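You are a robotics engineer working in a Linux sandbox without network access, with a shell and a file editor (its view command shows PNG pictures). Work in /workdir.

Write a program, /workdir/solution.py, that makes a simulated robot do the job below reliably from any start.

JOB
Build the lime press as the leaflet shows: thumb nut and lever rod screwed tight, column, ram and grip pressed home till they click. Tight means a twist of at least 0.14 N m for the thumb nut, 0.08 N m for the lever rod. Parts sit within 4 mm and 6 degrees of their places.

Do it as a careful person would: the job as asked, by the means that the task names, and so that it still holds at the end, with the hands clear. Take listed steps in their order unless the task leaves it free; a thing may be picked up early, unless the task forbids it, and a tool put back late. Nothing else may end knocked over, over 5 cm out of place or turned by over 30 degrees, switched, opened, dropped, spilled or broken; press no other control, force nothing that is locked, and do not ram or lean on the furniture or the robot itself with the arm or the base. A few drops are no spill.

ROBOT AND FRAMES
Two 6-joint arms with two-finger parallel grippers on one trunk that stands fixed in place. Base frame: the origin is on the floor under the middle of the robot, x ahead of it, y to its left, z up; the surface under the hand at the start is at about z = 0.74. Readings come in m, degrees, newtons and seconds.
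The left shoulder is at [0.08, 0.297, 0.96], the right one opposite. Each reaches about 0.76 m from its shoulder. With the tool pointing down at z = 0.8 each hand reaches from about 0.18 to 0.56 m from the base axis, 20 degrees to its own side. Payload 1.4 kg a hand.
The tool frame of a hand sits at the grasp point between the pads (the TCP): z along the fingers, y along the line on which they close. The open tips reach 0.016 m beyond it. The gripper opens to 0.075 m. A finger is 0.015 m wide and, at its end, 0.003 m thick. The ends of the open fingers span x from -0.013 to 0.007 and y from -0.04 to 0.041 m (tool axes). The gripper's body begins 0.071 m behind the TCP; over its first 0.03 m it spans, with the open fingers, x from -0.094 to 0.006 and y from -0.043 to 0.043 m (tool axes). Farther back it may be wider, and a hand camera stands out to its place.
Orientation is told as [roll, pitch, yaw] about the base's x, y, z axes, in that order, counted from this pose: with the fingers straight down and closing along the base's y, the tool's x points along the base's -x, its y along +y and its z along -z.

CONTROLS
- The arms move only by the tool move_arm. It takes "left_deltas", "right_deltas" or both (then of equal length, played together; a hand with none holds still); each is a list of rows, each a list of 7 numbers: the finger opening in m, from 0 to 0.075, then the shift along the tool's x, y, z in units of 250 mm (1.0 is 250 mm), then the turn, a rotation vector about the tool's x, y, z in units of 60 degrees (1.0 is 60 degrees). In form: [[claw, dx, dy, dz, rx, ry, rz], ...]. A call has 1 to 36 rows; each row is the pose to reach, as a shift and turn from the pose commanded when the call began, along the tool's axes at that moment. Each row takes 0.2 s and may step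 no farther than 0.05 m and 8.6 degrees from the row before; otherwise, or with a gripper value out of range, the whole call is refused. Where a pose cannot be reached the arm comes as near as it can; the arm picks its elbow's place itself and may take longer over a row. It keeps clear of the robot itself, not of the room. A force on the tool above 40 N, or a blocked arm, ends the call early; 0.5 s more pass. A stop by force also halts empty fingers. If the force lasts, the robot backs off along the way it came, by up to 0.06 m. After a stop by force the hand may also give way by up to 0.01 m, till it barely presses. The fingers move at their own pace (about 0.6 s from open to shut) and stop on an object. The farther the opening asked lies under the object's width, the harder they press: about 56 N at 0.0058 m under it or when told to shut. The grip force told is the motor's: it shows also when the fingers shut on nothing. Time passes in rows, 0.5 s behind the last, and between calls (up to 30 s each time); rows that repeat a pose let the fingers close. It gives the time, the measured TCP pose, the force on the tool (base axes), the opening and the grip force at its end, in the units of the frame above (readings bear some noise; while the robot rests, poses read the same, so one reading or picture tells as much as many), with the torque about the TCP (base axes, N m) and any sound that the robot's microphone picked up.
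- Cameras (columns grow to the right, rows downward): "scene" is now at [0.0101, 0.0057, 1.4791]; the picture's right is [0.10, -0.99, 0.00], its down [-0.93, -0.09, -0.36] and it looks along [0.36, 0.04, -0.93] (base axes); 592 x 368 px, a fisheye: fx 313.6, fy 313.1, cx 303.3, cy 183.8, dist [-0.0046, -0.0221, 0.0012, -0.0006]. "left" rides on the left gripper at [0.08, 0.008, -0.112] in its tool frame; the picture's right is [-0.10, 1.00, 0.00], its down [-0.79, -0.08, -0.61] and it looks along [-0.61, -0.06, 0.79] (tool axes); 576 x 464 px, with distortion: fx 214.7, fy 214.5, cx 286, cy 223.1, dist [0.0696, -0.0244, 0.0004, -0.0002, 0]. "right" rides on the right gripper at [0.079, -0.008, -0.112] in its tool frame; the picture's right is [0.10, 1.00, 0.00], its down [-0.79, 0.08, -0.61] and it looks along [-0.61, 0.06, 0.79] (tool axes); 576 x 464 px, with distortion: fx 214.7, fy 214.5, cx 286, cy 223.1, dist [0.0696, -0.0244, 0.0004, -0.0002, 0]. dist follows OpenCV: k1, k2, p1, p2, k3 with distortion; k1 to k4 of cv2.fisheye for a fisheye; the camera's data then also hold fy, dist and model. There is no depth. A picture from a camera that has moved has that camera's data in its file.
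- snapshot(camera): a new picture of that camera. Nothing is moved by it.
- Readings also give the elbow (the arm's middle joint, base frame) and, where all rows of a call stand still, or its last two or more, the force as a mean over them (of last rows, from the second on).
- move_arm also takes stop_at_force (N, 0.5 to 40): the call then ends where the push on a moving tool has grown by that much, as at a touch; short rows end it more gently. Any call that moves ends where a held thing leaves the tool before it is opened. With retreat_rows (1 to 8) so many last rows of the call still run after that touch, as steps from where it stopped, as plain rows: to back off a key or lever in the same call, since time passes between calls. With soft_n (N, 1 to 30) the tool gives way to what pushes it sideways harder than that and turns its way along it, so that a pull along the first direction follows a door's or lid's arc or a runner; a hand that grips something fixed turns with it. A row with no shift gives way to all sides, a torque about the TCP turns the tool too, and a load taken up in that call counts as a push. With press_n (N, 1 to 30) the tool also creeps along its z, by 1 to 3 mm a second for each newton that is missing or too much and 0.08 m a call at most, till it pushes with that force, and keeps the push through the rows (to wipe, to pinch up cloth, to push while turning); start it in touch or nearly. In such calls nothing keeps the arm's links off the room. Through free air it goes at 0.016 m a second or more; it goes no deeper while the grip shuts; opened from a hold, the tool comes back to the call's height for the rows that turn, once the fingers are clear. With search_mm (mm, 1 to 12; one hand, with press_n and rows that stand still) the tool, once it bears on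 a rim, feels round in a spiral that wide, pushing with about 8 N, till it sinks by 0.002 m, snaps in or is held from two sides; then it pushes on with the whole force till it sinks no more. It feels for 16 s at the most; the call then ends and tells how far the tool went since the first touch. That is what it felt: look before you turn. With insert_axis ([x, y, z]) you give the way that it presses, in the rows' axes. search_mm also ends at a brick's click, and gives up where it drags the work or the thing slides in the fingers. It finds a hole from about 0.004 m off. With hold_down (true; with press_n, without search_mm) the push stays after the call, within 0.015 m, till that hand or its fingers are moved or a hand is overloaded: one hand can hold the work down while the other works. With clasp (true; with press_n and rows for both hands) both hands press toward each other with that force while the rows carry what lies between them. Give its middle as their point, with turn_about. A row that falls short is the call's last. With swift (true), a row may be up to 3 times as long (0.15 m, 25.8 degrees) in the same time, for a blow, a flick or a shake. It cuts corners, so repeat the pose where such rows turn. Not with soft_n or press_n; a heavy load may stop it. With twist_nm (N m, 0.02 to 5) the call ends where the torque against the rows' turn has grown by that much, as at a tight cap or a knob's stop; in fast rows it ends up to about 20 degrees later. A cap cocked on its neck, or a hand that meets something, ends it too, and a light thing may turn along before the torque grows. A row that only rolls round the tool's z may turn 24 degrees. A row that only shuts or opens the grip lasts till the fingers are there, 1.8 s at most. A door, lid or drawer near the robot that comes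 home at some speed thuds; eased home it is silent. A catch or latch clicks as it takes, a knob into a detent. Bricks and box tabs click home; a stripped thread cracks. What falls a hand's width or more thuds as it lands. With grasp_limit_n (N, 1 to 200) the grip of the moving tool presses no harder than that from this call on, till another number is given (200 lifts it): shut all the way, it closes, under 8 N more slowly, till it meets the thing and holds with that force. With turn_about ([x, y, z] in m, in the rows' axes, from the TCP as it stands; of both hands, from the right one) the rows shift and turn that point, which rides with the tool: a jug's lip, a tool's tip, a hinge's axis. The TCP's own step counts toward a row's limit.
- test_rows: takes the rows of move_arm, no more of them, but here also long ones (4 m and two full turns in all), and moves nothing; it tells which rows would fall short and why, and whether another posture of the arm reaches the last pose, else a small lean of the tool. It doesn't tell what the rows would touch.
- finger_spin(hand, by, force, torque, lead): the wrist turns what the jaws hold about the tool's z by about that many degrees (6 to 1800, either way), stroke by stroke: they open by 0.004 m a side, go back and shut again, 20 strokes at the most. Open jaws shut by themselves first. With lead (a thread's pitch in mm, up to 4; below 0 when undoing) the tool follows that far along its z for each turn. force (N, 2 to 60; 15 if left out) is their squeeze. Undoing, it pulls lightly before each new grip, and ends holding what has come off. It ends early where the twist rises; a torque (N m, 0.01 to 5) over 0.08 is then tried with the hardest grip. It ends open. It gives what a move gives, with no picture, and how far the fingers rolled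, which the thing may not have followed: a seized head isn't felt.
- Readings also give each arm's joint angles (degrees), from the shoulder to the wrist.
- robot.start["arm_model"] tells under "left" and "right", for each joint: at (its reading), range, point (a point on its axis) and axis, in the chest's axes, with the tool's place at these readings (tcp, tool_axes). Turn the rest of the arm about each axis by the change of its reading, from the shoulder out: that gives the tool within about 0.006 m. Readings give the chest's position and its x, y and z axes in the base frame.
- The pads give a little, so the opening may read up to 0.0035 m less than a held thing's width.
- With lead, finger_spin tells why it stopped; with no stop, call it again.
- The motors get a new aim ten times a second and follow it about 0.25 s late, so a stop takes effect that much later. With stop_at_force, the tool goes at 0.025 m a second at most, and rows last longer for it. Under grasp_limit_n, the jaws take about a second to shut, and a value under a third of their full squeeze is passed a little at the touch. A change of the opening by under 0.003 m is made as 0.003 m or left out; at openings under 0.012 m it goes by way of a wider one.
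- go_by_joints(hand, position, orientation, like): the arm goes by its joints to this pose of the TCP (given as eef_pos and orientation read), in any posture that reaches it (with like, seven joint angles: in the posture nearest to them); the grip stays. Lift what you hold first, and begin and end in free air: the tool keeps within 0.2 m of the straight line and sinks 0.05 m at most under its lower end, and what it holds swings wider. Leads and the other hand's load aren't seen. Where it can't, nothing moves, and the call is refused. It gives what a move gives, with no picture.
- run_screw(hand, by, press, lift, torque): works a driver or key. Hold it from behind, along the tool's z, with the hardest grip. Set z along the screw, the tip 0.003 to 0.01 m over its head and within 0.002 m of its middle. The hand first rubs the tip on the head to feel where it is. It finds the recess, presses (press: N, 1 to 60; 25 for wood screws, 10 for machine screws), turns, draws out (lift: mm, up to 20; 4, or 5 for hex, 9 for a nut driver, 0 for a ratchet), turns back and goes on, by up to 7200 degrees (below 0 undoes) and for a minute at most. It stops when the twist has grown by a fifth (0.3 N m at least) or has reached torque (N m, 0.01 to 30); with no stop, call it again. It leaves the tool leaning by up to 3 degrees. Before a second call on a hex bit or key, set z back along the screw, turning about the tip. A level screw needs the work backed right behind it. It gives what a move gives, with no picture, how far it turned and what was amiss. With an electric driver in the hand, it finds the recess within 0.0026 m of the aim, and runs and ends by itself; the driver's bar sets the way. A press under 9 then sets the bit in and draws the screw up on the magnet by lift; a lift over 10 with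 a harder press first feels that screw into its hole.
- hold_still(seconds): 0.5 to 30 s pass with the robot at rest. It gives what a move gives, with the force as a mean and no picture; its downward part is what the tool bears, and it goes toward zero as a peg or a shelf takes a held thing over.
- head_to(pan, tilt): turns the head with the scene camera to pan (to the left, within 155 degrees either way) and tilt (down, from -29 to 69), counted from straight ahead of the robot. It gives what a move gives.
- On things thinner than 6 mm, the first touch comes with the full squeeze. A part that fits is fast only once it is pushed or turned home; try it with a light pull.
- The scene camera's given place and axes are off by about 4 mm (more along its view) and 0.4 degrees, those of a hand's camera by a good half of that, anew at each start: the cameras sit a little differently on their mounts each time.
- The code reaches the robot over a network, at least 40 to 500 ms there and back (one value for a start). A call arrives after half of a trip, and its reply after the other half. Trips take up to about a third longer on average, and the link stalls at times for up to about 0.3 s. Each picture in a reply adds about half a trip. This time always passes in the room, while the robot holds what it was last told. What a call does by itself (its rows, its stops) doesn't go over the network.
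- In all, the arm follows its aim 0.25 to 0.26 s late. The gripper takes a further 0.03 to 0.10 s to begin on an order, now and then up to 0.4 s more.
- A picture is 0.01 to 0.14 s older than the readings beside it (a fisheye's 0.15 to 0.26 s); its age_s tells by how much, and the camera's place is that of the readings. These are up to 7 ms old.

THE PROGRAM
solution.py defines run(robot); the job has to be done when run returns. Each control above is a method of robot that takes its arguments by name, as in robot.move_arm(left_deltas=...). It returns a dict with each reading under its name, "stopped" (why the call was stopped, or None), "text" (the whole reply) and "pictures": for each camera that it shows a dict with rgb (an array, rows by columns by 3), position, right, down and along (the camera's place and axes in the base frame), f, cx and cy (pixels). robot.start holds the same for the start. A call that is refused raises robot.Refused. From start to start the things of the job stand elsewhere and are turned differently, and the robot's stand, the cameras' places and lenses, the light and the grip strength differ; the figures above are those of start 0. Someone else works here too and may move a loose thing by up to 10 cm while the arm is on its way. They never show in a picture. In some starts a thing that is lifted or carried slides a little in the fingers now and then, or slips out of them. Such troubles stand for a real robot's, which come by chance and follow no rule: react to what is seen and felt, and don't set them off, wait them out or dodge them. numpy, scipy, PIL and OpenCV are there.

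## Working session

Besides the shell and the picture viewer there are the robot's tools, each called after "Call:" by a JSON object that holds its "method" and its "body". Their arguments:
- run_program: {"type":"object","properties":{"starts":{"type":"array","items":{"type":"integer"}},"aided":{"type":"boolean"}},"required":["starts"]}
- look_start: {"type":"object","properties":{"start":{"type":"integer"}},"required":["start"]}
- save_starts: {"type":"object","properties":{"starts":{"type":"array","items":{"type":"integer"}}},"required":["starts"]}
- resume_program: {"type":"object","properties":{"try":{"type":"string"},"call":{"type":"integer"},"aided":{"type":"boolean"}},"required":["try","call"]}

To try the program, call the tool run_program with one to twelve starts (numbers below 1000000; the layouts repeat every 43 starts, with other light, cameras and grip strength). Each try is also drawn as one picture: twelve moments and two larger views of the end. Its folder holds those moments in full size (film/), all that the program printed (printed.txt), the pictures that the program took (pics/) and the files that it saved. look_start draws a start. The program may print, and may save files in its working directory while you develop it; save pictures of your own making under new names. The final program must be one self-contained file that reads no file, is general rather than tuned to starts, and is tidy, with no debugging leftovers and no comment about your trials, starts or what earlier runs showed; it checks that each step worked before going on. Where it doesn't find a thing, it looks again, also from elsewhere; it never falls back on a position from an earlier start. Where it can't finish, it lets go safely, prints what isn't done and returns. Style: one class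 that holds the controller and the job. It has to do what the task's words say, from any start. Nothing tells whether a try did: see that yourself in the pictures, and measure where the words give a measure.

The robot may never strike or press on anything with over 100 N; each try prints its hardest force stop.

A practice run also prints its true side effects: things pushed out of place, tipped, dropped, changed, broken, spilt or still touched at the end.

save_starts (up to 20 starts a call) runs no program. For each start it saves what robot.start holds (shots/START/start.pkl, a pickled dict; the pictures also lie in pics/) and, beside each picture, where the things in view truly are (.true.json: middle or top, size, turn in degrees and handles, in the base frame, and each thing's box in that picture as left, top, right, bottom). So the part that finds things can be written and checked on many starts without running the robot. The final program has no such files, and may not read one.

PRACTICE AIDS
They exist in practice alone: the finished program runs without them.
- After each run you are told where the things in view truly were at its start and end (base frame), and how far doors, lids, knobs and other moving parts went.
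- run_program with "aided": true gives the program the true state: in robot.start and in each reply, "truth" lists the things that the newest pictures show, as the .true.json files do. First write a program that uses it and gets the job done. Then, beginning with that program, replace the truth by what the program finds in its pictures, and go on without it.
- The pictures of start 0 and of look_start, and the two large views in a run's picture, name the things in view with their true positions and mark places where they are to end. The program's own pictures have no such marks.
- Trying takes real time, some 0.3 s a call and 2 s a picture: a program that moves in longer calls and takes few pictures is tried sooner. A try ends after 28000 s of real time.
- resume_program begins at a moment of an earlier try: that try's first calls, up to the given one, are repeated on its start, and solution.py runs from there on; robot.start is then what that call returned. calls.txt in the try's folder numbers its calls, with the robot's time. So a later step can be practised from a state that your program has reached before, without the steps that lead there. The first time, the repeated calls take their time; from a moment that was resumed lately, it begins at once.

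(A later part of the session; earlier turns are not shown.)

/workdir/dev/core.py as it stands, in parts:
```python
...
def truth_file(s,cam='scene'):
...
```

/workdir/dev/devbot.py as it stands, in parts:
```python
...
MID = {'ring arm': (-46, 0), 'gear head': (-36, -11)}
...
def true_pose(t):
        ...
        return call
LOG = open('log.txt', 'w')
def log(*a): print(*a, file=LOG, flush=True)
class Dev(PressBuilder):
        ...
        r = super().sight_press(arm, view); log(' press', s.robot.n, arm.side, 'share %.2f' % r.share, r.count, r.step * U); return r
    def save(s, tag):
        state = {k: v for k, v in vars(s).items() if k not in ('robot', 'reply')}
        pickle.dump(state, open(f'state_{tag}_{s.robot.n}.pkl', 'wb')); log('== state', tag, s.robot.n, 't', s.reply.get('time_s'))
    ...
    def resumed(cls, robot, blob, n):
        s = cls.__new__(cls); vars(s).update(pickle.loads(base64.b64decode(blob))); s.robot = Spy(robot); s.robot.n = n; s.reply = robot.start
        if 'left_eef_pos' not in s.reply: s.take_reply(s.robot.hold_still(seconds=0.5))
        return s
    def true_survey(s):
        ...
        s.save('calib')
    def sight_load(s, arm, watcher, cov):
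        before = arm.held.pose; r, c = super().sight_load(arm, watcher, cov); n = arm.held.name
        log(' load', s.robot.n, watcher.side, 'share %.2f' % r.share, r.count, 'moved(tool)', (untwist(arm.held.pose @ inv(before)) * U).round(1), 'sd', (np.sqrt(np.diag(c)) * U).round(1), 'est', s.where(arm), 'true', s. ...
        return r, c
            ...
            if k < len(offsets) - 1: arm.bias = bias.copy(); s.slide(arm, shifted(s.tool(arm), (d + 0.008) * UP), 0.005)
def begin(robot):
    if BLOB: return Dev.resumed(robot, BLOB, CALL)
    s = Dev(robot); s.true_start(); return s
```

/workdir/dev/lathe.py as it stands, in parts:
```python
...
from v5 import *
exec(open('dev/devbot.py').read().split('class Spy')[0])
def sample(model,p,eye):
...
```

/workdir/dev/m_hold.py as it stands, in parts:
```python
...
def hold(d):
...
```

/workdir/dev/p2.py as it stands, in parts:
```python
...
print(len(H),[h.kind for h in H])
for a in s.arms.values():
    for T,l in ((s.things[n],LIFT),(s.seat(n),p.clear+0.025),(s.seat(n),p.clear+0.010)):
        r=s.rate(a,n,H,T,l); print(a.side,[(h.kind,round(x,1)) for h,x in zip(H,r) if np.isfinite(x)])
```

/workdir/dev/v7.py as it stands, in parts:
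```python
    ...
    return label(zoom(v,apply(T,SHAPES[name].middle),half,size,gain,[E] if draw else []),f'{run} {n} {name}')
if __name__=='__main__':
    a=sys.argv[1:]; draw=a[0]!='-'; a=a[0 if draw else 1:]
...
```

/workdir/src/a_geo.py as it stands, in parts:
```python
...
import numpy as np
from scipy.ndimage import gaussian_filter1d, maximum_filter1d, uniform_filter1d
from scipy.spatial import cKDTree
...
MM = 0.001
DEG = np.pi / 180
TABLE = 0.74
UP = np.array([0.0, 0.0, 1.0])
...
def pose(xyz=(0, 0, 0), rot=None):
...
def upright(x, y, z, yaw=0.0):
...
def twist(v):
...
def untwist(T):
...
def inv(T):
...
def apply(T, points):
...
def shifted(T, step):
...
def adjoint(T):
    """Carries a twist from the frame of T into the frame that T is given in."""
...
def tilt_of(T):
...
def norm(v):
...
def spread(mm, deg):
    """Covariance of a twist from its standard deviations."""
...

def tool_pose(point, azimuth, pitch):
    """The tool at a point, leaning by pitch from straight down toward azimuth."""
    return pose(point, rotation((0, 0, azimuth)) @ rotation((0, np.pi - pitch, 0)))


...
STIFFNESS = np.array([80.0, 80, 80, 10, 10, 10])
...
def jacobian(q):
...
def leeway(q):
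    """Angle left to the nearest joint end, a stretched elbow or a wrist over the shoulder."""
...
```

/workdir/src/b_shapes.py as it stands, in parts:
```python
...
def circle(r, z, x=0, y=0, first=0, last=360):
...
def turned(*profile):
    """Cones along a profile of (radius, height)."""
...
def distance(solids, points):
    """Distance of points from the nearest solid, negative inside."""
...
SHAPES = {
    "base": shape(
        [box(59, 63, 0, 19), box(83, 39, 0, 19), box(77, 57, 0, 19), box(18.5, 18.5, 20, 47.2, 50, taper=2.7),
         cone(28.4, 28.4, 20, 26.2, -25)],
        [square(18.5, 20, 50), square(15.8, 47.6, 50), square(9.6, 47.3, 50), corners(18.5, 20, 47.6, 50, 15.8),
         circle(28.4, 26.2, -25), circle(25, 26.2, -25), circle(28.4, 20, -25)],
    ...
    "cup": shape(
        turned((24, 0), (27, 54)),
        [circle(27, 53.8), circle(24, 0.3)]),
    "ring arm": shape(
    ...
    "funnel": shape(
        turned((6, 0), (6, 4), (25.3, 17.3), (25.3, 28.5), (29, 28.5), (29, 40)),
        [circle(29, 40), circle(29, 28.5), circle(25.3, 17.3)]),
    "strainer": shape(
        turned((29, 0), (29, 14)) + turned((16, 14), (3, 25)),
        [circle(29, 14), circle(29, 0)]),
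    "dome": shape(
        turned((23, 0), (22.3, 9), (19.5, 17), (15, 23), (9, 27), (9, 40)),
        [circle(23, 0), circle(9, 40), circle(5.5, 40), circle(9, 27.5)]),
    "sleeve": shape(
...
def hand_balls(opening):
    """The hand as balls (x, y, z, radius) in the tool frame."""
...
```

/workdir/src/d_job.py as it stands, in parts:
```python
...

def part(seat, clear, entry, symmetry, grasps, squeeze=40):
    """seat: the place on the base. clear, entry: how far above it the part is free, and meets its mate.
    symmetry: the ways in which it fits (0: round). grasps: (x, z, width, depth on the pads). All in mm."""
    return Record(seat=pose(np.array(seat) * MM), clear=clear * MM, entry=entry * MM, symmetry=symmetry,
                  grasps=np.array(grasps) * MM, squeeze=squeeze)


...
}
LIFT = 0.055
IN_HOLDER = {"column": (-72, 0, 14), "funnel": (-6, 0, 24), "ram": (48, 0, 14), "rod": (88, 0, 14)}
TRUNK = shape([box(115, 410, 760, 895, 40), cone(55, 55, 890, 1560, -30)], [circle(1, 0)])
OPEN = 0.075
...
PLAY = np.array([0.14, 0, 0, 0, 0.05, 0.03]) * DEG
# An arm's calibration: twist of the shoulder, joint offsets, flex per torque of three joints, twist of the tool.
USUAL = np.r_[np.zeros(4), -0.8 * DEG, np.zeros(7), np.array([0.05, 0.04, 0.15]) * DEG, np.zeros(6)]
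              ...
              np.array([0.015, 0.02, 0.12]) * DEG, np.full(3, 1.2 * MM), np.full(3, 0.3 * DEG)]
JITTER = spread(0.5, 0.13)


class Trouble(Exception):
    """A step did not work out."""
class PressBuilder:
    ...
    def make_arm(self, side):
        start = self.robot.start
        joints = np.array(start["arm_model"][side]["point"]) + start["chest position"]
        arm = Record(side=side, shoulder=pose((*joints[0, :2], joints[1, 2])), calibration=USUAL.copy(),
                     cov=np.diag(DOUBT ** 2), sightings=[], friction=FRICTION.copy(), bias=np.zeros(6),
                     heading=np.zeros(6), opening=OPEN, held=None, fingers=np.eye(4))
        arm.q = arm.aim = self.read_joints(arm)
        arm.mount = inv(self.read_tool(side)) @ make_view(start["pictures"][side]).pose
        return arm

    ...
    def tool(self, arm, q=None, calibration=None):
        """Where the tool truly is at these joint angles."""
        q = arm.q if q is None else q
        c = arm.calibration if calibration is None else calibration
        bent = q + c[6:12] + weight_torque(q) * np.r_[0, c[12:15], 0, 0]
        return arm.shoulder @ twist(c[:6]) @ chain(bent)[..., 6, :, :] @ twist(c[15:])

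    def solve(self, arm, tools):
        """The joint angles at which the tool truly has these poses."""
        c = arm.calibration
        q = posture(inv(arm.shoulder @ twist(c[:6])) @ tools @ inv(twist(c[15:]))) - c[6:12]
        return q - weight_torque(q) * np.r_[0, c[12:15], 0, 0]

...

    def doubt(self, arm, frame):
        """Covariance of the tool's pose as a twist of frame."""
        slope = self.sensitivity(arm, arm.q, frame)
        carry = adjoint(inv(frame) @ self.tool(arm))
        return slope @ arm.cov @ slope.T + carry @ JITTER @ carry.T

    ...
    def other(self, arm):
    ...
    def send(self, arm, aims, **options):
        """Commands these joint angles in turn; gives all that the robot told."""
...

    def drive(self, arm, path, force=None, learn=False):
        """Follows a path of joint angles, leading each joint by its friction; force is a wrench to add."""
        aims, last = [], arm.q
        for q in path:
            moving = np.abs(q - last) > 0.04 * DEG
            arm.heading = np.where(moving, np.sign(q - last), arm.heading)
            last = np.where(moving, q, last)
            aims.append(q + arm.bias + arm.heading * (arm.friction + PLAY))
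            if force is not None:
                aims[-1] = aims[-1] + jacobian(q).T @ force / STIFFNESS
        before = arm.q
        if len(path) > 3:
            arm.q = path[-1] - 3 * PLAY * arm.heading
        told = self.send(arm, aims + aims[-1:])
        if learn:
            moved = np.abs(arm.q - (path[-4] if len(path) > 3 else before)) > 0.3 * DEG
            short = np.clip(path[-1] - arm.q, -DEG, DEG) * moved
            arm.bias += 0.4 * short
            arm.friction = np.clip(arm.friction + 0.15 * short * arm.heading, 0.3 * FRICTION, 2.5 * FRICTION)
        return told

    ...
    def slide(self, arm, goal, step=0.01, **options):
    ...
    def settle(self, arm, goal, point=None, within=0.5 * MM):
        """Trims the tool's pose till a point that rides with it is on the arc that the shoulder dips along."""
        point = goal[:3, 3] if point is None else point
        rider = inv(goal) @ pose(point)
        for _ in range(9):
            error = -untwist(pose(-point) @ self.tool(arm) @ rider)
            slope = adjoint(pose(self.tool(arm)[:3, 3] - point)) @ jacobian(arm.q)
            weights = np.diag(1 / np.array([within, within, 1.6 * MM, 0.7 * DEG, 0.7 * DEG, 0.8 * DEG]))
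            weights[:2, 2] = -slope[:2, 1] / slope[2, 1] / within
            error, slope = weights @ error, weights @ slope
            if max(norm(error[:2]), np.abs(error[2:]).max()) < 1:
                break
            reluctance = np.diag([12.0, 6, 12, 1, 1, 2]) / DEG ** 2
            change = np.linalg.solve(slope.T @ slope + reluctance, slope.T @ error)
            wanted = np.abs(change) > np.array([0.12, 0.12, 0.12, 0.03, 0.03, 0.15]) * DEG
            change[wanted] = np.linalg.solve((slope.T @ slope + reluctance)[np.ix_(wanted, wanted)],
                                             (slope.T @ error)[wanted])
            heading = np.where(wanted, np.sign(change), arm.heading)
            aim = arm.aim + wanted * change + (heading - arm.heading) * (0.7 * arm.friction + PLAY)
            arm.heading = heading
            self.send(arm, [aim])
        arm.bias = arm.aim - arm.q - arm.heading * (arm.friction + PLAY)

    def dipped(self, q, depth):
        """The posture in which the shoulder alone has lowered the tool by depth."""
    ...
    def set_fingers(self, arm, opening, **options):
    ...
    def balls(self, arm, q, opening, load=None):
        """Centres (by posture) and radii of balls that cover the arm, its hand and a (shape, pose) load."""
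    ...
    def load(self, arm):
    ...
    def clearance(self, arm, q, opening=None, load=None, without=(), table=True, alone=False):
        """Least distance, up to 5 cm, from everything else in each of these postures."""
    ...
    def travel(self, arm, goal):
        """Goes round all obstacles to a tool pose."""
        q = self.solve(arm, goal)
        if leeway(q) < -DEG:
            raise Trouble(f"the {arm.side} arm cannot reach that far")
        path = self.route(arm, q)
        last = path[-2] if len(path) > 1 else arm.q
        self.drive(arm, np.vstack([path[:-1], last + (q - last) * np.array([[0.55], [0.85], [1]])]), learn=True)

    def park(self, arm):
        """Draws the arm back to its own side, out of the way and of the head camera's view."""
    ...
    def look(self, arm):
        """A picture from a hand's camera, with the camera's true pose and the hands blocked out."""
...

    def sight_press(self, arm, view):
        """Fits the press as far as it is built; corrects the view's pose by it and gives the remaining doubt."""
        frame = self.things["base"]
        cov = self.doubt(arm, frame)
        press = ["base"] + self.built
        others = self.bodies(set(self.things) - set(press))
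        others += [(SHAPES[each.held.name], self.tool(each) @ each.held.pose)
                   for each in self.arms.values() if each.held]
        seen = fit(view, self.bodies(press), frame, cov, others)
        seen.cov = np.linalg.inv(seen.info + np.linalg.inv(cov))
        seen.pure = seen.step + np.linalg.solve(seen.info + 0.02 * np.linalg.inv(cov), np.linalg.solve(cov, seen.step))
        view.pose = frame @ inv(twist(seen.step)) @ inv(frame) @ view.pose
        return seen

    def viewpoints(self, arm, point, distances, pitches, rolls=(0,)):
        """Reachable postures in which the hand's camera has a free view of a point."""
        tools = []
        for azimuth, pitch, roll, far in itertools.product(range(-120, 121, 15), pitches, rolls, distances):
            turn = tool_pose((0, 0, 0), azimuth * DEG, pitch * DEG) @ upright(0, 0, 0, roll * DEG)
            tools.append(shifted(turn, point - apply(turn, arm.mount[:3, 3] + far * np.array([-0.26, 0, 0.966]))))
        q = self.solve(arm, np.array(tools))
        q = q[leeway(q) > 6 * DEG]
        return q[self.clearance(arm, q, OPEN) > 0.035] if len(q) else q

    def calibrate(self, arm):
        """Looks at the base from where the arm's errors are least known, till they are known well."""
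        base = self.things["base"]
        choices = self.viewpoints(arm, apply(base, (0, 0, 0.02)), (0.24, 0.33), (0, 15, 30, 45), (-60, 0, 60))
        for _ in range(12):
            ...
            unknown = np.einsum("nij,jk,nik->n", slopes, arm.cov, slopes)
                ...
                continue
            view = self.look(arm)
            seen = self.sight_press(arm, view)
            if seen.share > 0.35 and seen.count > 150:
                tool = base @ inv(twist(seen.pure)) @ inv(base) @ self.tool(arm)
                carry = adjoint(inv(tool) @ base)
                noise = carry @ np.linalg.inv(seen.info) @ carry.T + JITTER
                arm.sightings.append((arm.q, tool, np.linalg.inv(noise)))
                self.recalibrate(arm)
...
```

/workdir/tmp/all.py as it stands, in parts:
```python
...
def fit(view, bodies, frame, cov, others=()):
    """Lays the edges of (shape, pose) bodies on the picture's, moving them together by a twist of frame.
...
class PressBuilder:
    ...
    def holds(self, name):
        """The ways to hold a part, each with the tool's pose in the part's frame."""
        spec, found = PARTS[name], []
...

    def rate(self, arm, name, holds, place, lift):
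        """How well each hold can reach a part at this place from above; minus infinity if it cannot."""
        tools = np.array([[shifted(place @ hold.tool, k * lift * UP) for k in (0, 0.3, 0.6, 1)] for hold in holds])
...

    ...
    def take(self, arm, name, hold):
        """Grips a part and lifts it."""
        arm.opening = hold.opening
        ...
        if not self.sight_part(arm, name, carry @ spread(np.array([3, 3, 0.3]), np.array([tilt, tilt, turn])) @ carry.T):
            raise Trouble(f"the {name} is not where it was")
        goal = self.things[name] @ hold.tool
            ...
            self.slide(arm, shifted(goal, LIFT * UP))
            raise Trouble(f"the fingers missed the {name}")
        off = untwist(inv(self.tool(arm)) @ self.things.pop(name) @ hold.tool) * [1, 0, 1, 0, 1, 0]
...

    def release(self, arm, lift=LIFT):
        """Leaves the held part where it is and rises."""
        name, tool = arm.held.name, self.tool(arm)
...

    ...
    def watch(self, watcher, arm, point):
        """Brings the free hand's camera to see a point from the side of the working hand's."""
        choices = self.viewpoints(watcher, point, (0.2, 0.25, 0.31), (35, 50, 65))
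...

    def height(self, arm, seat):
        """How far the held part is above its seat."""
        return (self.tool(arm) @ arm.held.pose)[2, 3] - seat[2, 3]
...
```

View /workdir/tmp/a.png

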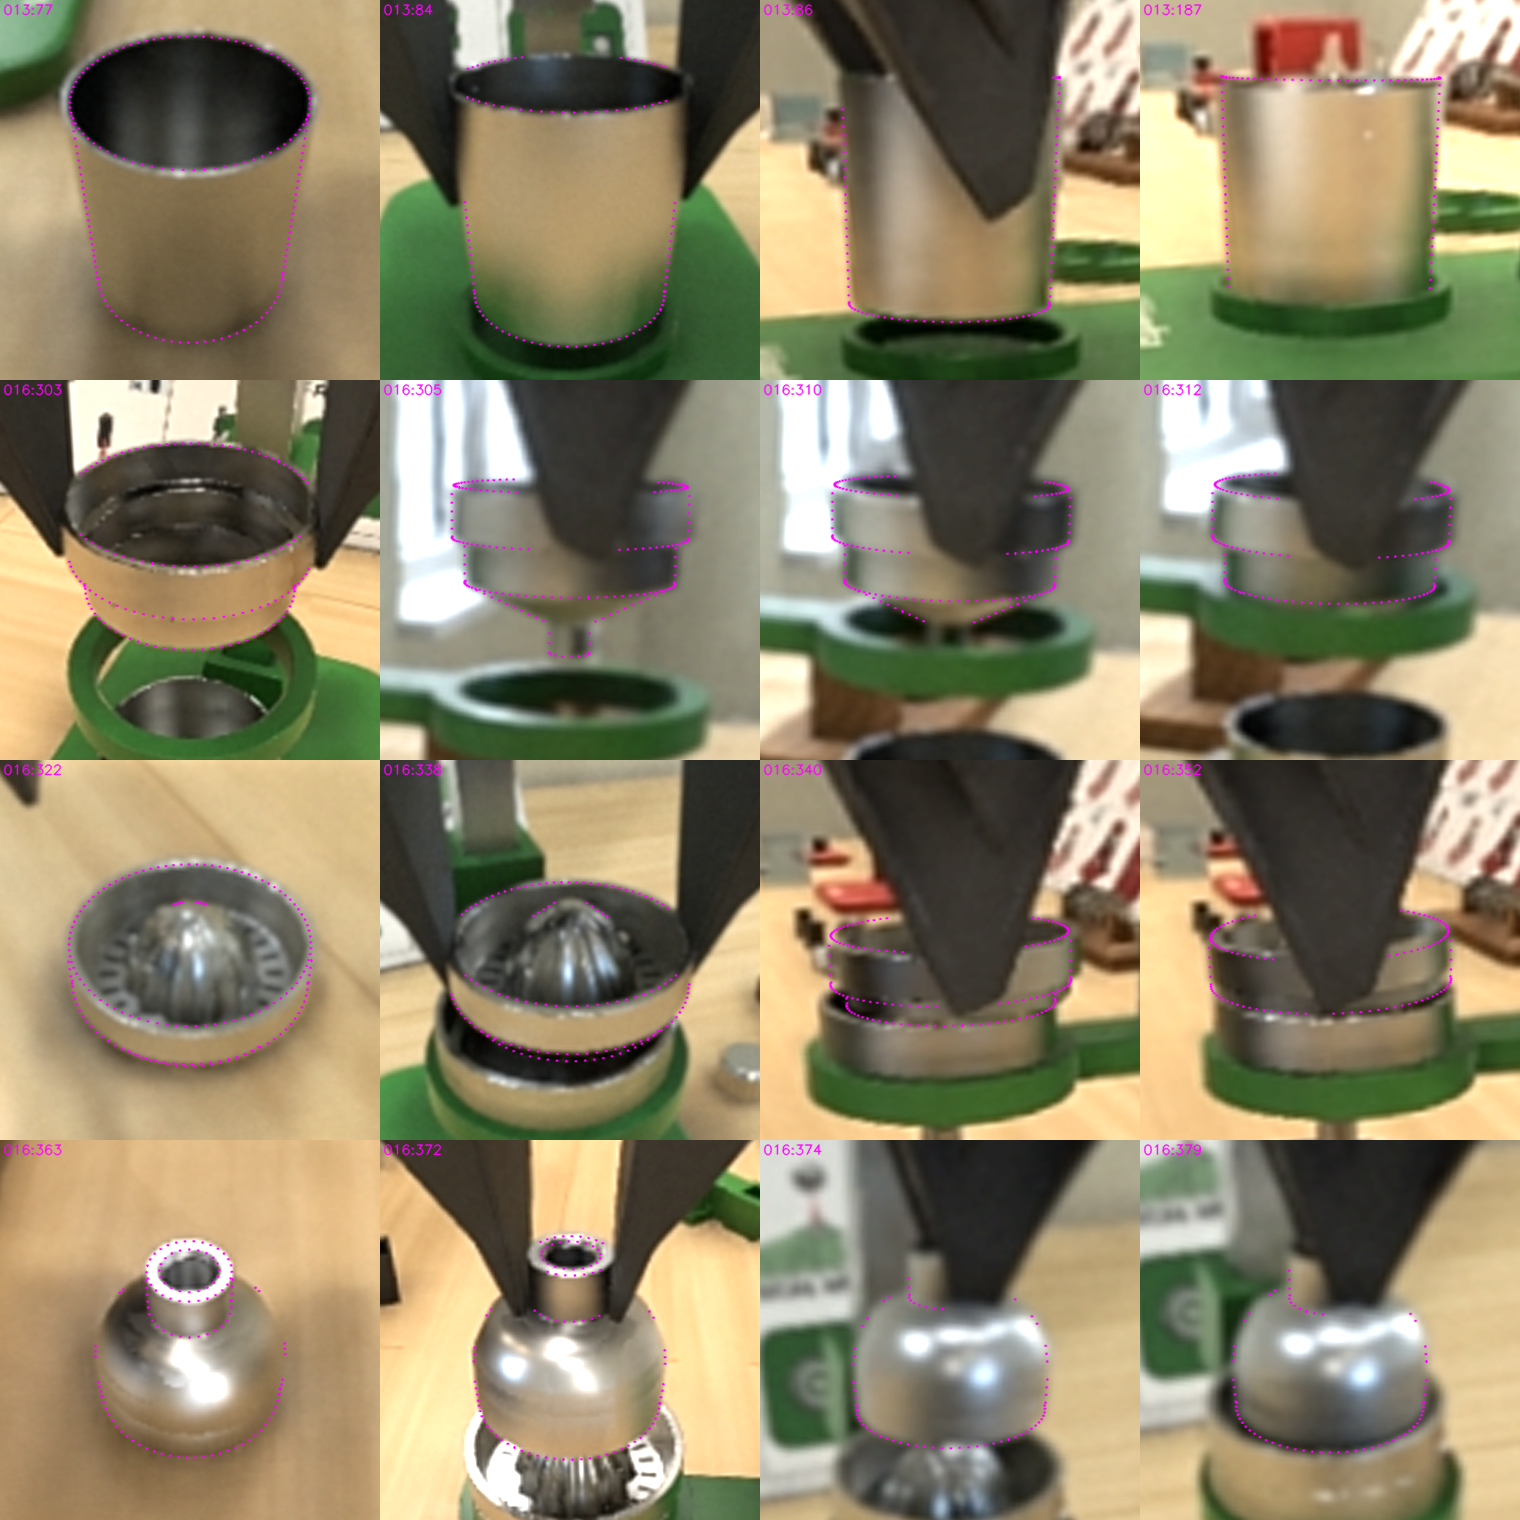

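```bash
cd /workdir && export OMP_NUM_THREADS=1 && python3 - <<'EOF'
p='src/b_shapes.py'; s=open(p).read()
def sub(a,b):
    global s
    assert a in s, a
    s=s.replace(a,b)
sub("""        turned((24, 0), (27, 54)),
        [circle(27, 53.8), circle(24, 0.3)]),""","""        turned((24, 0), (25.7, 54)),
        [circle(25.7, 53.9), circle(24, 0.1)]),""")
sub("""        turned((6, 0), (6, 4), (25.3, 17.3), (25.3, 28.5), (29, 28.5), (29, 40)),
        [circle(29, 40), circle(29, 28.5), circle(25.3, 17.3)]),""","""        turned((4.8, 0), (4.8, 7.2), (25, 17.1), (25, 28), (28.1, 28), (28.1, 40)),
        [circle(27.5, 40), circle(28.1, 28), circle(25, 17.1), circle(4.8, 0)]),""")
sub("""        turned((29, 0), (29, 14)) + turned((16, 14), (3, 25)),
        [circle(29, 14), circle(29, 0)]),""","""        turned((25, 0), (25, 5.5), (28.4, 5.5), (28.4, 17), (11.5, 17), (3, 25)),
        [circle(28, 17), circle(28.4, 5.5), circle(25, 0)]),""")
sub("""        turned((23, 0), (22.3, 9), (19.5, 17), (15, 23), (9, 27), (9, 40)),
        [circle(23, 0), circle(9, 40), circle(5.5, 40), circle(9, 27.5)]),""","""        turned((22.8, 0), (23.2, 10), (22.4, 18), (18.6, 24), (13.5, 28.5), (9.4, 28.5), (9.4, 40)),
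        [circle(22.8, 0), circle(9.3, 40), circle(6.4, 40), circle(9.4, 28.6)]),""")
open(p,'w').write(s)

p='src/a_geo.py'; s=open(p).read()
sub("from scipy.ndimage","from scipy.linalg import block_diag\nfrom scipy.ndimage")
sub('''def tool_pose(''','''def carried(cov, T):
    """A covariance of twists of the frame T, in the frame that T is given in."""
    return adjoint(T) @ cov @ adjoint(T).T


def nudged(T, frame, step):
    """A pose moved along with a twist of another frame."""
    return frame @ twist(step) @ inv(frame) @ T


def tool_pose(''')
open(p,'w').write(s)

p='src/d_job.py'; s=open(p).read()
a=s.index('def part('); b=s.index('LIFT = ')
s=s[:a]+'''def part(mate, seat, clear, entry, symmetry, grasps, squeeze=40):
    """mate: what it goes into or onto. seat: its place on the base. clear, entry: how far above that place it is
    free, and meets its mate. symmetry: the ways in which it fits (0: round). grasps: (x, z, width, depth on the
    pads). All in mm; squeeze in N."""
    return Record(mate=mate, seat=pose(np.array(seat) * MM), clear=clear * MM, entry=entry * MM, symmetry=symmetry,
                  grasps=np.array(grasps) * MM, squeeze=squeeze)


PARTS = {
    "column": part("base", (50, 0, 20), 28, 28, 4, [(0, 150, 18, 2), (0, 135, 18, 2), (0, 120, 18, 2)]),
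    "cup": part("base", (-25, 0, 20), 6.2, 6.2, 0, [(0, 40, 51, 4)], 25),
    "ring arm": part("column", (50, 0, 100), 118, 104, 1, [(0, 23, 32, 13), (-32, 6, 22, 12)]),
    "funnel": part("ring arm", (-25, 0, 81), 28, 11, 0, [(0, 35, 57, 11)], 25),
    "strainer": part("funnel", (-25, 0, 115.3), 5.7, 5.7, 0, [(0, 12.5, 57, 11)], 25),
    "dome": part("strainer", (-25, 0, 118.8), 22, 7, 0, [(0, 34.5, 19, 11)]),
    "sleeve": part("column", (50, 0, 134), 84, 70, 4, [(0, 26, 26, 6)]),
    "gear head": part("column", (50, 0, 172), 46, 32, 1, [(0, 22, 31.4, 4), (-70, 22, 28, 4)]),
    "nut": part("column", (50, 0, 204), 14, 14, 0, [(0, 10, 28, 10)]),
    "ram": part("gear head", (-25, 0, 150), 54, 54, 0, [(0, 79, 18, 7)]),
    "rod": part("gear head", (10, -26, 177.3), 25, 25, 0, [(0, 44, 16, 4)]),
    "grip": part("rod", (10, -26, 233.3), 42, 42, 0, [(0, 30, 23.5, 9)]),
}
'''+s[b:]
sub("held=None, fingers=np.eye(4))","held=None, fingers=np.eye(4), trim=np.eye(4),\n                     watching=False)")
sub("@ twist(c[15:])\n\n    def solve","@ twist(c[15:]) @ arm.trim\n\n    def solve")
sub("tools @ inv(twist(c[15:])))","tools @ inv(twist(c[15:]) @ arm.trim))")
sub('''        carry = adjoint(inv(frame) @ self.tool(arm))
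        return slope @ arm.cov @ slope.T + carry @ JITTER @ carry.T''','''        cov = slope @ arm.cov @ slope.T + carried(JITTER, inv(frame) @ self.tool(arm))
        if touching:
            give = adjoint(inv(frame) @ pose(self.tool(arm)[:3, 3])) @ jacobian(arm.q) * GIVE
            cov = cov + give @ give.T
        return cov''')
sub('''def doubt(self, arm, frame):
        """Covariance of the tool's pose as a twist of frame."""''','''def doubt(self, arm, frame, touching=False):
        """Covariance of the tool's pose as a twist of frame; a touch bends the arm unseen by the motors."""''')
sub("# An arm's calibration","GIVE = np.array([0.15, 0.1, 0.1, 0.8, 0.6, 0.3]) * DEG\n# An arm's calibration")
sub('''        q = self.solve(arm, goal)
        if leeway(q) < -DEG:''','''        arm.trim, arm.watching = np.eye(4), False
        q = self.solve(arm, goal)
        if leeway(q) < -DEG:''')
sub('''    def drive(self, arm, path, force=None, learn=False):
        """Follows a path of joint angles, leading each joint by its friction; force is a wrench to add."""''','''    def drive(self, arm, path, push=0, learn=False, **options):
        """Follows a path of joint angles, leading each joint by its friction; push is added to the aims."""''')
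sub('''(arm.friction + PLAY))
            if force is not None:
                aims[-1] = aims[-1] + jacobian(q).T @ force / STIFFNESS
''','''(arm.friction + PLAY) + push)
''')
sub("told = self.send(arm, aims + aims[-1:])","told = self.send(arm, aims + aims[-1:], **options)")
sub("        arm.bias = arm.aim - arm.q - arm.heading * (arm.friction + PLAY)\n","        arm.bias += np.clip(arm.aim - arm.q - arm.heading * (arm.friction + PLAY) - arm.bias, -DEG / 2, DEG / 2)\n")
a=s.index('    def sight_press'); b=s.index('    def viewpoints')
s=s[:a]+'''    def places(self):
        """Where everything is, held things too."""
        return {**self.things, **{arm.held.name: self.tool(arm) @ arm.held.pose
                                  for arm in self.arms.values() if arm.held}}

    def fit_things(self, view, names, frame, cov):
        places = self.places()
        return fit(view, [(SHAPES[name], places[name]) for name in names], frame, cov,
                   [(SHAPES[name], T) for name, T in places.items() if name not in names])

    def measure(self, cameras, frame, doubts, touching=None):
        """Corrects the poses of parts, and of the arms that look, against the rest of the press.

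        doubts holds a covariance for each part, as a twist of frame; it is brought up to date.
        Gives for each part the largest share of its edges that a camera found.
        """
        keys = [arm.side for arm in cameras] + list(doubts)
        cov = block_diag(*(self.doubt(arm, frame, arm is touching) for arm in cameras), *doubts.values())
        holders = {arm.held.name: arm for arm in cameras if arm.held}
        press = [name for name in ("base", *self.built) if name not in doubts]
        shares = dict.fromkeys(doubts, 0.0)
        for camera in cameras:
            view = self.look(camera)
            for name in (None, *doubts):
                signs = [(key == name) + (name in holders and key == holders[name].side) - (key == camera.side)
                         for key in keys]
                mix = np.kron(signs, np.eye(6))
                prior = mix @ cov @ mix.T
                view.pose = self.tool(camera) @ self.camera(camera)
                seen = self.fit_things(view, [name] if name else press, frame, prior)
                if seen.share < 0.27 or seen.count < 25:
                    continue
                if name:
                    shares[name] = max(shares[name], seen.share)
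                gain = cov @ mix.T @ np.linalg.inv(prior)
                cov = cov - gain @ (prior - np.linalg.inv(seen.info + np.linalg.inv(prior))) @ gain.T
                for key, step in zip(keys, (gain @ seen.step).reshape(-1, 6)):
                    if key in self.arms:
                        self.arms[key].trim = nudged(np.eye(4), inv(self.tool(self.arms[key], trim=False)) @ frame, step) @ self.arms[key].trim
                    elif key in holders:
                        held = holders[key].held
                        held.pose = nudged(held.pose, inv(self.tool(holders[key])) @ frame, step)
                    else:
                        self.things[key] = nudged(self.things[key], frame, step)
        for name in doubts:
            block = slice(6 * keys.index(name), 6 * keys.index(name) + 6)
            doubts[name] = cov[block, block]
        return shares

'''+s[b:]
sub('''                        self.arms[key].trim = nudged(np.eye(4), inv(self.tool(self.arms[key], trim=False)) @ frame, step) @ self.arms[key].trim
''','''                        arm = self.arms[key]
                        arm.trim = arm.trim @ nudged(np.eye(4), inv(self.tool(arm)) @ frame, step)
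''')
sub('''            view = self.look(arm)
            seen = self.sight_press(arm, view)
            if seen.share > 0.35 and seen.count > 150:
                tool = base @ inv(twist(seen.pure)) @ inv(base) @ self.tool(arm)
                carry = adjoint(inv(tool) @ base)
                noise = carry @ np.linalg.inv(seen.info) @ carry.T + JITTER
''','''            view, cov = self.look(arm), self.doubt(arm, base)
            seen = self.fit_things(view, ["base"], base, cov)
            if seen.share > 0.35 and seen.count > 150:
                held_back = np.linalg.solve(seen.info + 0.02 * np.linalg.inv(cov), np.linalg.solve(cov, seen.step))
                tool = base @ inv(twist(seen.step + held_back)) @ inv(base) @ self.tool(arm)
                noise = carried(np.linalg.inv(seen.info), inv(tool) @ base) + JITTER
''')
open(p,'w').write(s)
EOF
cat > src/e_job.py <<'EOF'

    # -------------------------------------------------------------- choosing how to hold a part

    def holds(self, name):
        """The ways to hold a part, each with the tool's pose in the part's frame."""
        spec, found = PARTS[name], []
        for (k, (x, z, width, depth)), pitch, azimuth in itertools.product(
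                enumerate(spec.grasps), PITCHES, range(0, 360, 90 if spec.symmetry else 15)):
            tool = tool_pose((x, 0, z), azimuth * DEG, pitch * DEG) @ pose((2 * MM, 0, -depth))
            hand = hand_balls(round(width + 0.002, 3))
            if (distance(SHAPES[name].solids, apply(tool, hand[:, :3])) - hand[:, 3]).min() > -0.5 * MM:
                found.append(Record(tool=tool, width=width, opening=min(OPEN, width + 0.022), pitch=pitch,
                                    kind=(k, pitch, azimuth if spec.symmetry == 1 else 0)))
        return found

    def rate(self, arm, name, holds, place, lift):
        """How well each hold can reach a part at this place from above; minus infinity if it cannot."""
        tools = np.array([[shifted(place @ hold.tool, k * lift * UP) for k in (0, 0.3, 0.6, 1)] for hold in holds])
        q = self.solve(arm, tools)
        room = np.where(np.abs(tools[:, 0, 2, 1]) < 0.1, leeway(q).min(1), -1)
        scores = np.full(len(holds), -np.inf)
        for opening in {hold.opening for hold in holds}:
            good = (room > 3 * DEG) & np.array([hold.opening == opening for hold in holds])
            if good.any():
                gap = self.clearance(arm, q[good].reshape(-1, 6), opening, without=[name], table=False, alone=True)
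                gap = gap.reshape(-1, 4).min(1)
                centres, radii = self.balls(arm, q[good, 0], opening)
                over = centres[..., 2] - radii - TABLE - np.where(radii > 7.5 * MM, 8 * MM, 1.5 * MM)
                worth = np.minimum(room[good] / (25 * DEG), 1) + np.minimum(gap / 0.02, 1)
                scores[good] = np.where((gap > 3 * MM) & (over.min(1) > 0), worth, -np.inf)
        return scores - np.abs(np.arccos(-tools[:, 0, 2, 2]) / DEG - 20) / 100

    def seat(self, name):
        """Where a part belongs, given where its mate has come to sit."""
        spec = PARTS[name]
        if spec.mate == "base":
            return self.things["base"] @ spec.seat
        return self.things[spec.mate] @ inv(PARTS[spec.mate].seat) @ spec.seat

    def ratings(self, name, holds, place, lift=LIFT):
        return [self.rate(arm, name, holds, place, lift) for arm in self.arms.values()]

    def pair(self, holds, takes, gives):
        """The best arm and holds for a move, from the ratings at both its ends."""
        best = Record(score=-np.inf)
        for arm, first, second in zip(self.arms.values(), takes, gives):
            for kind in {hold.kind for hold, score in zip(holds, first) if np.isfinite(score)}:
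                same = [k for k, hold in enumerate(holds) if hold.kind == kind]
                take, give = same[np.argmax(first[same])], same[np.argmax(second[same])]
                score = first[take] + second[give] + min(first[take], second[give])
                if score > best.score:
                    best = Record(score=score, arm=arm, take=holds[take], give=holds[give])
        return best

    def free_spots(self, name):
        """Places on the table with room around them, the best first."""
        base = self.things["base"][:2, 3]
        spots = np.array([(x, base[1] + y, TABLE + 0.02) for x in np.arange(0.28, 0.52, 0.03)
                          for y in np.arange(-0.33, 0.34, 0.03)])
        bodies = self.bodies(set(self.things) - {name}) + self.clutter
        room = np.min([distance(form.solids, apply(inv(T), spots)) for form, T in bodies], 0)
        worth = np.minimum(room, 0.14) - 0.15 * norm(spots[:, :2] - (0.36, np.clip(base[1], -0.05, 0.05)))
        chosen = []
        for k in np.argsort(-worth):
            if room[k] > norm(SHAPES[name].size[:2]) / 2 + 0.015 and all(norm(spots[k] - s) > 0.08 for s in chosen):
                chosen.append(spots[k])
        return chosen[:6]

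    def plan(self, name):
        """How to move a part next: to its seat, or else to a place on the table from where that can be done."""
        holds, source, spec = self.holds(name), self.things[name], PARTS[name]
        takes = self.ratings(name, holds, source)
        gives = self.ratings(name, holds, self.seat(name), spec.clear + 0.025)
        best = self.pair(holds, takes, gives)
        best.stop = None
        if best.score > 2.6:
            return best
        middle = apply(source, SHAPES[name].middle)
        lying = tilt_of(source) > 1
        turns = range(0, 360, 30) if spec.symmetry == 1 or lying else (0, 30, 60) if spec.symmetry else (0,)
        for spot, turn in itertools.product(self.free_spots(name), turns):
            stop = upright(*spot[:2], 0, turn * DEG) @ shifted(source, -middle * (1, 1, 0))
            stop[2, 3] = source[2, 3] if lying else TABLE
            there = self.ratings(name, holds, stop)
            first = self.pair(holds, takes, there)
            first.score, first.stop = min(first.score + 1, self.pair(holds, there, gives).score) - 1.5, stop
            best = max(best, first, key=lambda way: way.score)
        if not np.isfinite(best.score):
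            raise Trouble(f"neither hand can bring the {name} to its place")
        return best

    # -------------------------------------------------------------- taking a part

    def sight_part(self, arm, name, cov):
        """Corrects the pose of a resting part from a new picture; tells whether it is there."""
        T = self.things[name]
        frame = pose(apply(T, SHAPES[name].middle))
        seen = self.fit_things(self.look(arm), [name], frame, cov)
        if seen.share > 0.25:
            self.things[name] = nudged(T, frame, seen.step)
        return seen.share > 0.25

    def take(self, arm, name, hold):
        """Grips a part and lifts it."""
        arm.opening = hold.opening
        self.travel(arm, shifted(self.things[name] @ hold.tool, LIFT * UP))
        tilt = 0.5 if name in IN_HOLDER else 0.01
        turn = 4 if PARTS[name].symmetry or tilt_of(self.things[name]) > 1 else 0.01
        if not self.sight_part(arm, name, spread(np.array([3, 3, 0.3]), np.array([tilt, tilt, turn]))):
            raise Trouble(f"the {name} is not where it was")
        goal = self.things[name] @ hold.tool
        self.slide(arm, shifted(goal, (LIFT - 0.01) * UP))
        self.slide(arm, shifted(goal, MM * UP), learn=True)
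        self.settle(arm, goal, within=0.8 * MM)
        self.set_fingers(arm, 0.0, grasp_limit_n=PARTS[name].squeeze)
        if abs(self.width(arm) - hold.width + 0.5 * MM) > 4 * MM:
            self.set_fingers(arm, hold.opening)
            self.slide(arm, shifted(goal, LIFT * UP))
            raise Trouble(f"the fingers missed the {name}")
        off = untwist(inv(self.tool(arm)) @ self.things.pop(name) @ hold.tool) * [1, 0, 1, 0, 1, 0]
        arm.held = Record(name=name, pose=twist(off) @ inv(hold.tool), width=self.width(arm), cov=IN_HAND)
        self.slide(arm, shifted(self.tool(arm), LIFT * UP), learn=True)

    def release(self, arm, lift=LIFT):
        """Leaves the held part where it is and rises."""
        name, tool = arm.held.name, self.tool(arm)
        self.things[name] = tool @ arm.held.pose
        self.set_fingers(arm, min(OPEN, arm.held.width + 0.018))
        arm.held = None
        self.slide(arm, shifted(tool, lift * UP))

    def put_down(self, arm, place):
        name, goal = arm.held.name, place @ inv(arm.held.pose)
        self.travel(arm, shifted(goal, LIFT * UP))
        self.slide(arm, shifted(goal, 6 * MM * UP), learn=True)
        self.slide(arm, shifted(goal, -2 * MM * UP), 0.003)
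        self.release(arm)
        self.things[name] = shifted(place, (self.things[name] - place)[:3, 3] * (1, 1, 0))

    def fetch(self, name):
        """Takes a part in a hold that also reaches its seat, setting it down and taking it anew if need be."""
        for _ in range(4):
            plan = self.plan(name)
            arm = plan.arm
            self.park(self.other(arm))
            self.take(arm, name, plan.take)
            arm.held.pose = arm.held.pose @ plan.take.tool @ inv(plan.give.tool)
            if plan.stop is None:
                return arm
            self.put_down(arm, plan.stop)
        raise Trouble(f"the {name} cannot be brought into a good hold")

    # -------------------------------------------------------------- fitting a part

    def watch(self, watcher, point):
        """Brings the free hand's camera to see a point from the side of the working hand's."""
        arm = self.other(watcher)
        choices = self.viewpoints(watcher, point, (0.2, 0.25, 0.31), (35, 50, 65))
        if not len(choices):
            return
        eyes = (self.tool(watcher, choices) @ watcher.mount)[:, :3, 3] - point
        own = (self.tool(arm) @ arm.mount)[:3, 3] - point
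        across = np.abs(eyes[:, 0] * own[1] - eyes[:, 1] * own[0]) / norm(eyes) ** 1.5 / norm(own[:2])
        watcher.opening = OPEN
        for k in np.argsort(-across)[:3]:
            try:
                self.travel(watcher, self.tool(watcher, choices[k]))
                watcher.watching = True
                return
            except Trouble:
                continue

    def cameras(self, arm):
        return [arm] + [self.other(arm)] * self.other(arm).watching

    def sight_load(self, arm, touching=False):
        """Measures the held part and its mate."""
        held, mate = arm.held, PARTS[arm.held.name].mate
        frame = pose((self.tool(arm) @ held.pose)[:3, 3])
        doubts = {held.name: carried(held.cov + 0.15 * IN_HAND, inv(frame) @ self.tool(arm))}
        if mate not in ("base", "column"):
            doubts[mate] = carried(spread(np.array([0.4, 0.4, 0.2]), np.array([0.3, 0.3, 0.5 if PARTS[mate].symmetry else 0.01])),
                                   inv(frame) @ self.things[mate])
        shares = self.measure(self.cameras(arm), frame, doubts, arm if touching else None)
        held.cov = carried(doubts[held.name], inv(self.tool(arm)) @ frame)
        return shares[held.name]

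    def height(self, arm):
        """How far the held part is above its seat."""
        return (self.tool(arm) @ arm.held.pose)[2, 3] - self.seat(arm.held.name)[2, 3]

    def over_seat(self, arm, height):
        """The tool's pose with the held part this high above its seat."""
        return self.seat(arm.held.name) @ pose(height * UP) @ inv(arm.held.pose)

    def push(self, arm, force):
        """What to add to the joints' aims for a downward force through the held part's axis."""
        wrench = np.r_[-force * UP, np.cross(self.tool(arm)[:3, :3] @ arm.held.pose[:3, 3], -force * UP)]
        return jacobian(arm.q).T @ wrench / STIFFNESS

    def press(self, arm, force, rows=3):
        """Pushes down with this force, without moving aside."""
        goal = arm.q + arm.bias + self.push(arm, force)
        arm.heading = np.zeros(6)
        return self.send(arm, [*np.linspace(arm.aim, goal, rows + 1)[1:], goal])

    def probe(self, arm, aside):
        """Sets the held part down at its mate's mouth."""
        entry = PARTS[arm.held.name].entry
        entering = self.solve(arm, shifted(self.over_seat(arm, entry), aside))
        hover = self.tool(arm, self.dipped(entering, -3.5 * MM))
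        self.slide(arm, hover, 0.004)
        self.settle(arm, hover, (hover @ arm.held.pose)[:3, 3], 0.5 * MM)
        self.drive(arm, np.linspace(arm.q, self.dipped(arm.q, self.height(arm) - entry + 4.5 * MM), 5)[1:])

    def stir(self, arm, aside, radius, force=2.5):
        """Spirals out and back with a light push, so that a part that stands on a rim finds the opening."""
        tool = shifted(self.over_seat(arm, min(PARTS[arm.held.name].entry, self.height(arm))), aside)
        turn = np.linspace(0, 1, 28)[1:]
        reach = radius * np.minimum(0.3 + turn, 6 * (1 - turn))
        path = self.solve(arm, np.array([shifted(tool, r * np.array([np.cos(a), np.sin(a), 0]))
                                         for r, a in zip(reach, 6 * np.pi * turn)]))
        self.drive(arm, path, self.push(arm, force))

    def enter(self, arm):
        """Feels the held part into the mouth of its mate."""
        spec = PARTS[arm.held.name]
        for attempt in range(7):
            aside = np.r_[self.random.normal(0, 0.4 * MM * max(0, attempt - 1), 2), 0]
            self.probe(arm, aside)
            if spec.entry - self.height(arm) > 3.2 * MM:
                return
            self.stir(arm, aside, (3 + min(attempt, 2)) * MM)
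            if spec.entry - self.height(arm) > 7 * MM:
                return
            trim = arm.trim
            self.sight_load(arm, touching=True)
            if spec.entry - self.height(arm) > 2.5 * MM:
                return
            arm.trim = trim
            self.slide(arm, self.over_seat(arm, spec.entry + 6 * MM), 0.004)
            self.sight_load(arm)
        raise Trouble(f"the {arm.held.name} does not find its way in")

    def bring(self, arm):
        """Carries the held part over its mate and measures both."""
        spec = PARTS[arm.held.name]
        self.travel(arm, self.over_seat(arm, spec.clear + 0.025))
        self.slide(arm, self.over_seat(arm, spec.clear + 0.009), 0.005, learn=True)
        self.watch(self.other(arm), apply(self.seat(arm.held.name), (spec.clear + 0.01) * UP))
        self.sight_load(arm)
        if spec.clear > spec.entry:
            self.slide(arm, self.over_seat(arm, spec.entry + 0.006), 0.005)

    def lower(self, arm):
        """Slides the entered part down to its seat."""
        extra = 2 * MM
        for _ in range(10):
            height = self.height(arm)
            if height < 1.5 * MM:
                return
            goal = max(0, height - 0.03)
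            self.slide(arm, self.over_seat(arm, goal), 0.006, push=self.push(arm, extra * 1000))
            extra = min(8 * MM, extra + 0.4 * max(0, self.height(arm) - goal))
        raise Trouble(f"the {arm.held.name} does not slide down")
EOF
python3 - <<'EOF'
p='/workdir/src/d_job.py'; s=open(p).read()
s=s.replace("JITTER = spread(0.5, 0.13)\n","JITTER = spread(0.5, 0.13)\nIN_HAND = spread(np.array([1.2, 0.6, 1.2]), np.array([0.5, 1.2, 0.5]))\n").replace("LIFT = 0.055\n","LIFT = 0.055\nPITCHES = (-30, -15, 0, 15, 25, 35, 45, 55, 65, 78, 90, 105, 120)\n")
open(p,'w').write(s)
p='/workdir/dev/devbot.py'; s=open(p).read()
a=s.index("    def sight_press"); b=s.index("    def save(")
s=s[:a]+'''    def fit_things(s, view, names, frame, cov):
        r = super().fit_things(view, names, frame, cov); s.fits = getattr(s, 'fits', []) + ['%s %.2f/%d %s' % (names[0] if len(names) == 1 else 'press', r.share, r.count, short(r.step * U))]; return r
    def flush(s):
        for f in getattr(s, 'fits', []): log('      fit', s.robot.n, f)
        s.fits = []
'''+s[b:]
a=s.index("    def sight_load"); b=s.index("def begin")
s=s[:a]+'''    def sight_load(s, arm, touching=False):
        r = super().sight_load(arm, touching); s.flush(); log('   load', s.robot.n, 'touch' * touching, 'est', s.where(arm), 'true', s.true_off(arm.held.name)); return r
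    def where(s, arm): return short(untwist(inv(s.seat(arm.held.name)) @ s.tool(arm) @ arm.held.pose) * U)
    def true_off(s, n):
        t = s.robot.truth.get(n)
        if t is None or t['n'] < s.robot.n - 1: return None
        return short((inv(s.things['base'] @ PARTS[n].seat) @ np.r_[t['centre'], 1])[:3] * 1e3 - (*MID.get(n, (0, 0)), SHAPES[n].size[2] * 500)), 'yaw', t['yaw'] + 90, 'tilt', t['tilt']
    def sight_part(s, arm, name, cov):
        r = super().sight_part(arm, name, cov); s.flush(); return r
    def tell(s, arm, tag, pic=False):
        log('  ', tag, s.where(arm), 'F', s.reply[arm.side + '_contact_force'], 'w', s.width(arm), *((s.look(s.other(arm)) and s.true_off(arm.held.name),) if pic else ()))
    def plan(s, name):
        t = time.process_time(); p = super().plan(name); log('---', name, p.arm.side, p.take.kind, 'score %.1f' % p.score, 'stop', None if p.stop is None else short(untwist(p.stop) * U), 'cpu %.1f' % (time.process_time() - t), 't', s.reply.get('time_s')); return p
    def probe(s, arm, aside):
        n = s.robot.n; super().probe(arm, aside); s.tell(arm, 'probe (%d calls)' % (s.robot.n - n))
    def stir(s, arm, *a, **k):
        super().stir(arm, *a, **k); s.tell(arm, 'stir')
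def short(v): return '[' + ' '.join('%.1f' % x for x in v) + ']'
'''+s[b:]
s=s.replace("        if 'left_eef_pos' not in s.reply","        for a in s.arms.values():\n            for k, v in dict(trim=np.eye(4), watching=False).items(): vars(a).setdefault(k, v)\n        if 'left_eef_pos' not in s.reply")
open(p,'w').write(s)
EOF
cat > dev/p1.py <<'EOF'
"""offline: plans for all parts"""
from core import *
exec(open('dev/devbot.py').read().replace("open('log.txt', 'w')","open('/dev/null','w')"))
class Fake:
    Refused=Exception
    def __init__(s,k): s.start=pickle.load(open(f'/workdir/shots/{k}/start.pkl','rb')); s.start['truth']=truth_file(k)+truth_file(k,'left')+truth_file(k,'right')
def world(k):
    s=Dev(Fake(k)); s.things['base']=true_pose(s.robot.truth['base']) if 'base' in s.robot.truth else upright(.395,-.07,TABLE)
    if 'holder' not in s.robot.truth: s.things['holder']=s.things['base']@upright(0.03,-0.26,0,-np.pi/2)
    s.true_survey(); return s
if __name__=='__main__':
  for k in map(int,sys.argv[1:]):
    s=world(k); out=[]
    for n,p in PARTS.items():
        if n in s.things:
            try:
                b=s.plan(n); out.append('%s%d%s%.0f'%(b.arm.side[0],b.take.pitch,'/' if b.stop is None else '*',b.score))
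            except Trouble: out.append('-----')
        else: out.append('?')
        s.things[n]=s.seat(n)
    print('%2d'%k,(s.things['base'][:2,3]*100).round(0),' '.join('%-7s'%o for o in out),flush=True)
EOF
(python3 dev/p1.py 0 1 2 3 4 5 6 7 8 9 > tmp/o1 & python3 dev/p1.py 10 11 12 13 14 15 16 17 18 19 > tmp/o2; wait; cat tmp/o1 tmp/o2)
```

```text
 0 [40. -7.] r25/6   r-15/6  l45/4   r25/4   l25/5   r-30/5  r45/4   l0*4    r15/3   r35/5   r25/4   r78/4  
 1 [40. 13.] l35/6   l-15/6  l45/3   l35/4   l15/5   l-15/5  l25/5   l25/6   r-15*2  l45/5   r45/4   -----  
 2 [44. -7.] r25/6   r-15/6  r15*3   r25/4   r15/5   r-30/5  l15*4   l45/5   r-30/3  r35/5   r25/4   r65/5  
 3 [40. 13.] l25/6   l-15/6  l-30/4  l25/4   l-15/5  l-30/5  l-30/4  l15/3   r-15*2  l35/5   l35/4   -----  
 4 [40.  8.] l35/6   l35/6   l-15*3  r25/4   l15/5   l-15/5  l25/5   l25/6   -----   r35/5   r35/4   r90/4  
 5 [44. -2.] r35/6   l-30/6  l35*2   r25/4   l25/5   r-30/5  r35/5   l0*4    r-30/3  r35/5   r35/4   r78/4  
 6 [40. 13.] l35/6   l-15/5  l35*2   l35/4   l-15/5  l-15/5  l25/5   l25/6   l-15*2  l45/5   r45/4   l65/5  
 7 [50.  8.] l55/5   l-15/6  l45/4   r35/4   l35/4   -----   l35/4   l25/5   -----   r45/5   r45/3   l120*3 
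 8 [50.  8.] l55/5   l-15/6  -----   r35/4   l15/5   r-30/4  -----   l-15*4  -----   r45/5   r45/3   r65/5  
 9 [50. 13.] l45/5   l-15/6  -----   l45/4   l15/5   l-15/5  l35/5   l25/6   l-30/2  l55/5   r55/3   -----  
10 [40. -2.] r25/6   r-15/6  l45/4   r25/4   l15/5   r-30/5  r35/5   l-15*4  r-30/3  r35/5   r25/4   r65/5  
11 [40.  3.] r35/6   l-15/6  l-30/4  r25/4   l15/5   r-30/4  l35/5   l-15*4  r-30/3  r35/5   r35/4   -----  
12 [40. 13.] l45/5   l-15/6  -----   l35/4   l15/5   r-30/3  l25/5   l-15*4  -----   r45/5   r45/4   r90/4  
13 [40. -2.] r25/6   l-30/6  l45/4   r25/4   l-30/5  r-30/4  r35/5   l-15*4  r-30/3  r35/5   r35/4   -----  
14 [50. 13.] l45/5   l-15/6  l45/4   l45/4   l15/5   r-15*3  l35/5   l25/5   l-30/2  l55/5   r55/3   r65/5  
15 [50. -2.] r45/5   r-30/6  r45/4   r25/4   l25/5   -----   r45/5   l35/4   -----   r35/5   r35/4   r65/4  
16 [40. -2.] r25/6   r-15/6  l35*2   r25/4   l-30/5  r-30/5  r35/5   l-30*4  l-30/2  r35/5   r25/4   -----  
17 [44. -2.] r35/6   r-15/6  l-30*2  r25/4   r15/5   r-30/5  -----   l35/4   r-30/3  r35/5   r35/4   -----  
18 [40.  8.] r45/5   l-15/6  l-30*3  r25/4   l15/5   r-30/5  l35/5   l-15*4  l15/3   r35/5   r35/4   r78/4  
19 [50. -7.] r35/6   l45/5   l15*2   r25/4   r35/4   r-30/4  r45/5   r45/5   -----   r35/5   r35/4   l78/4  
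```

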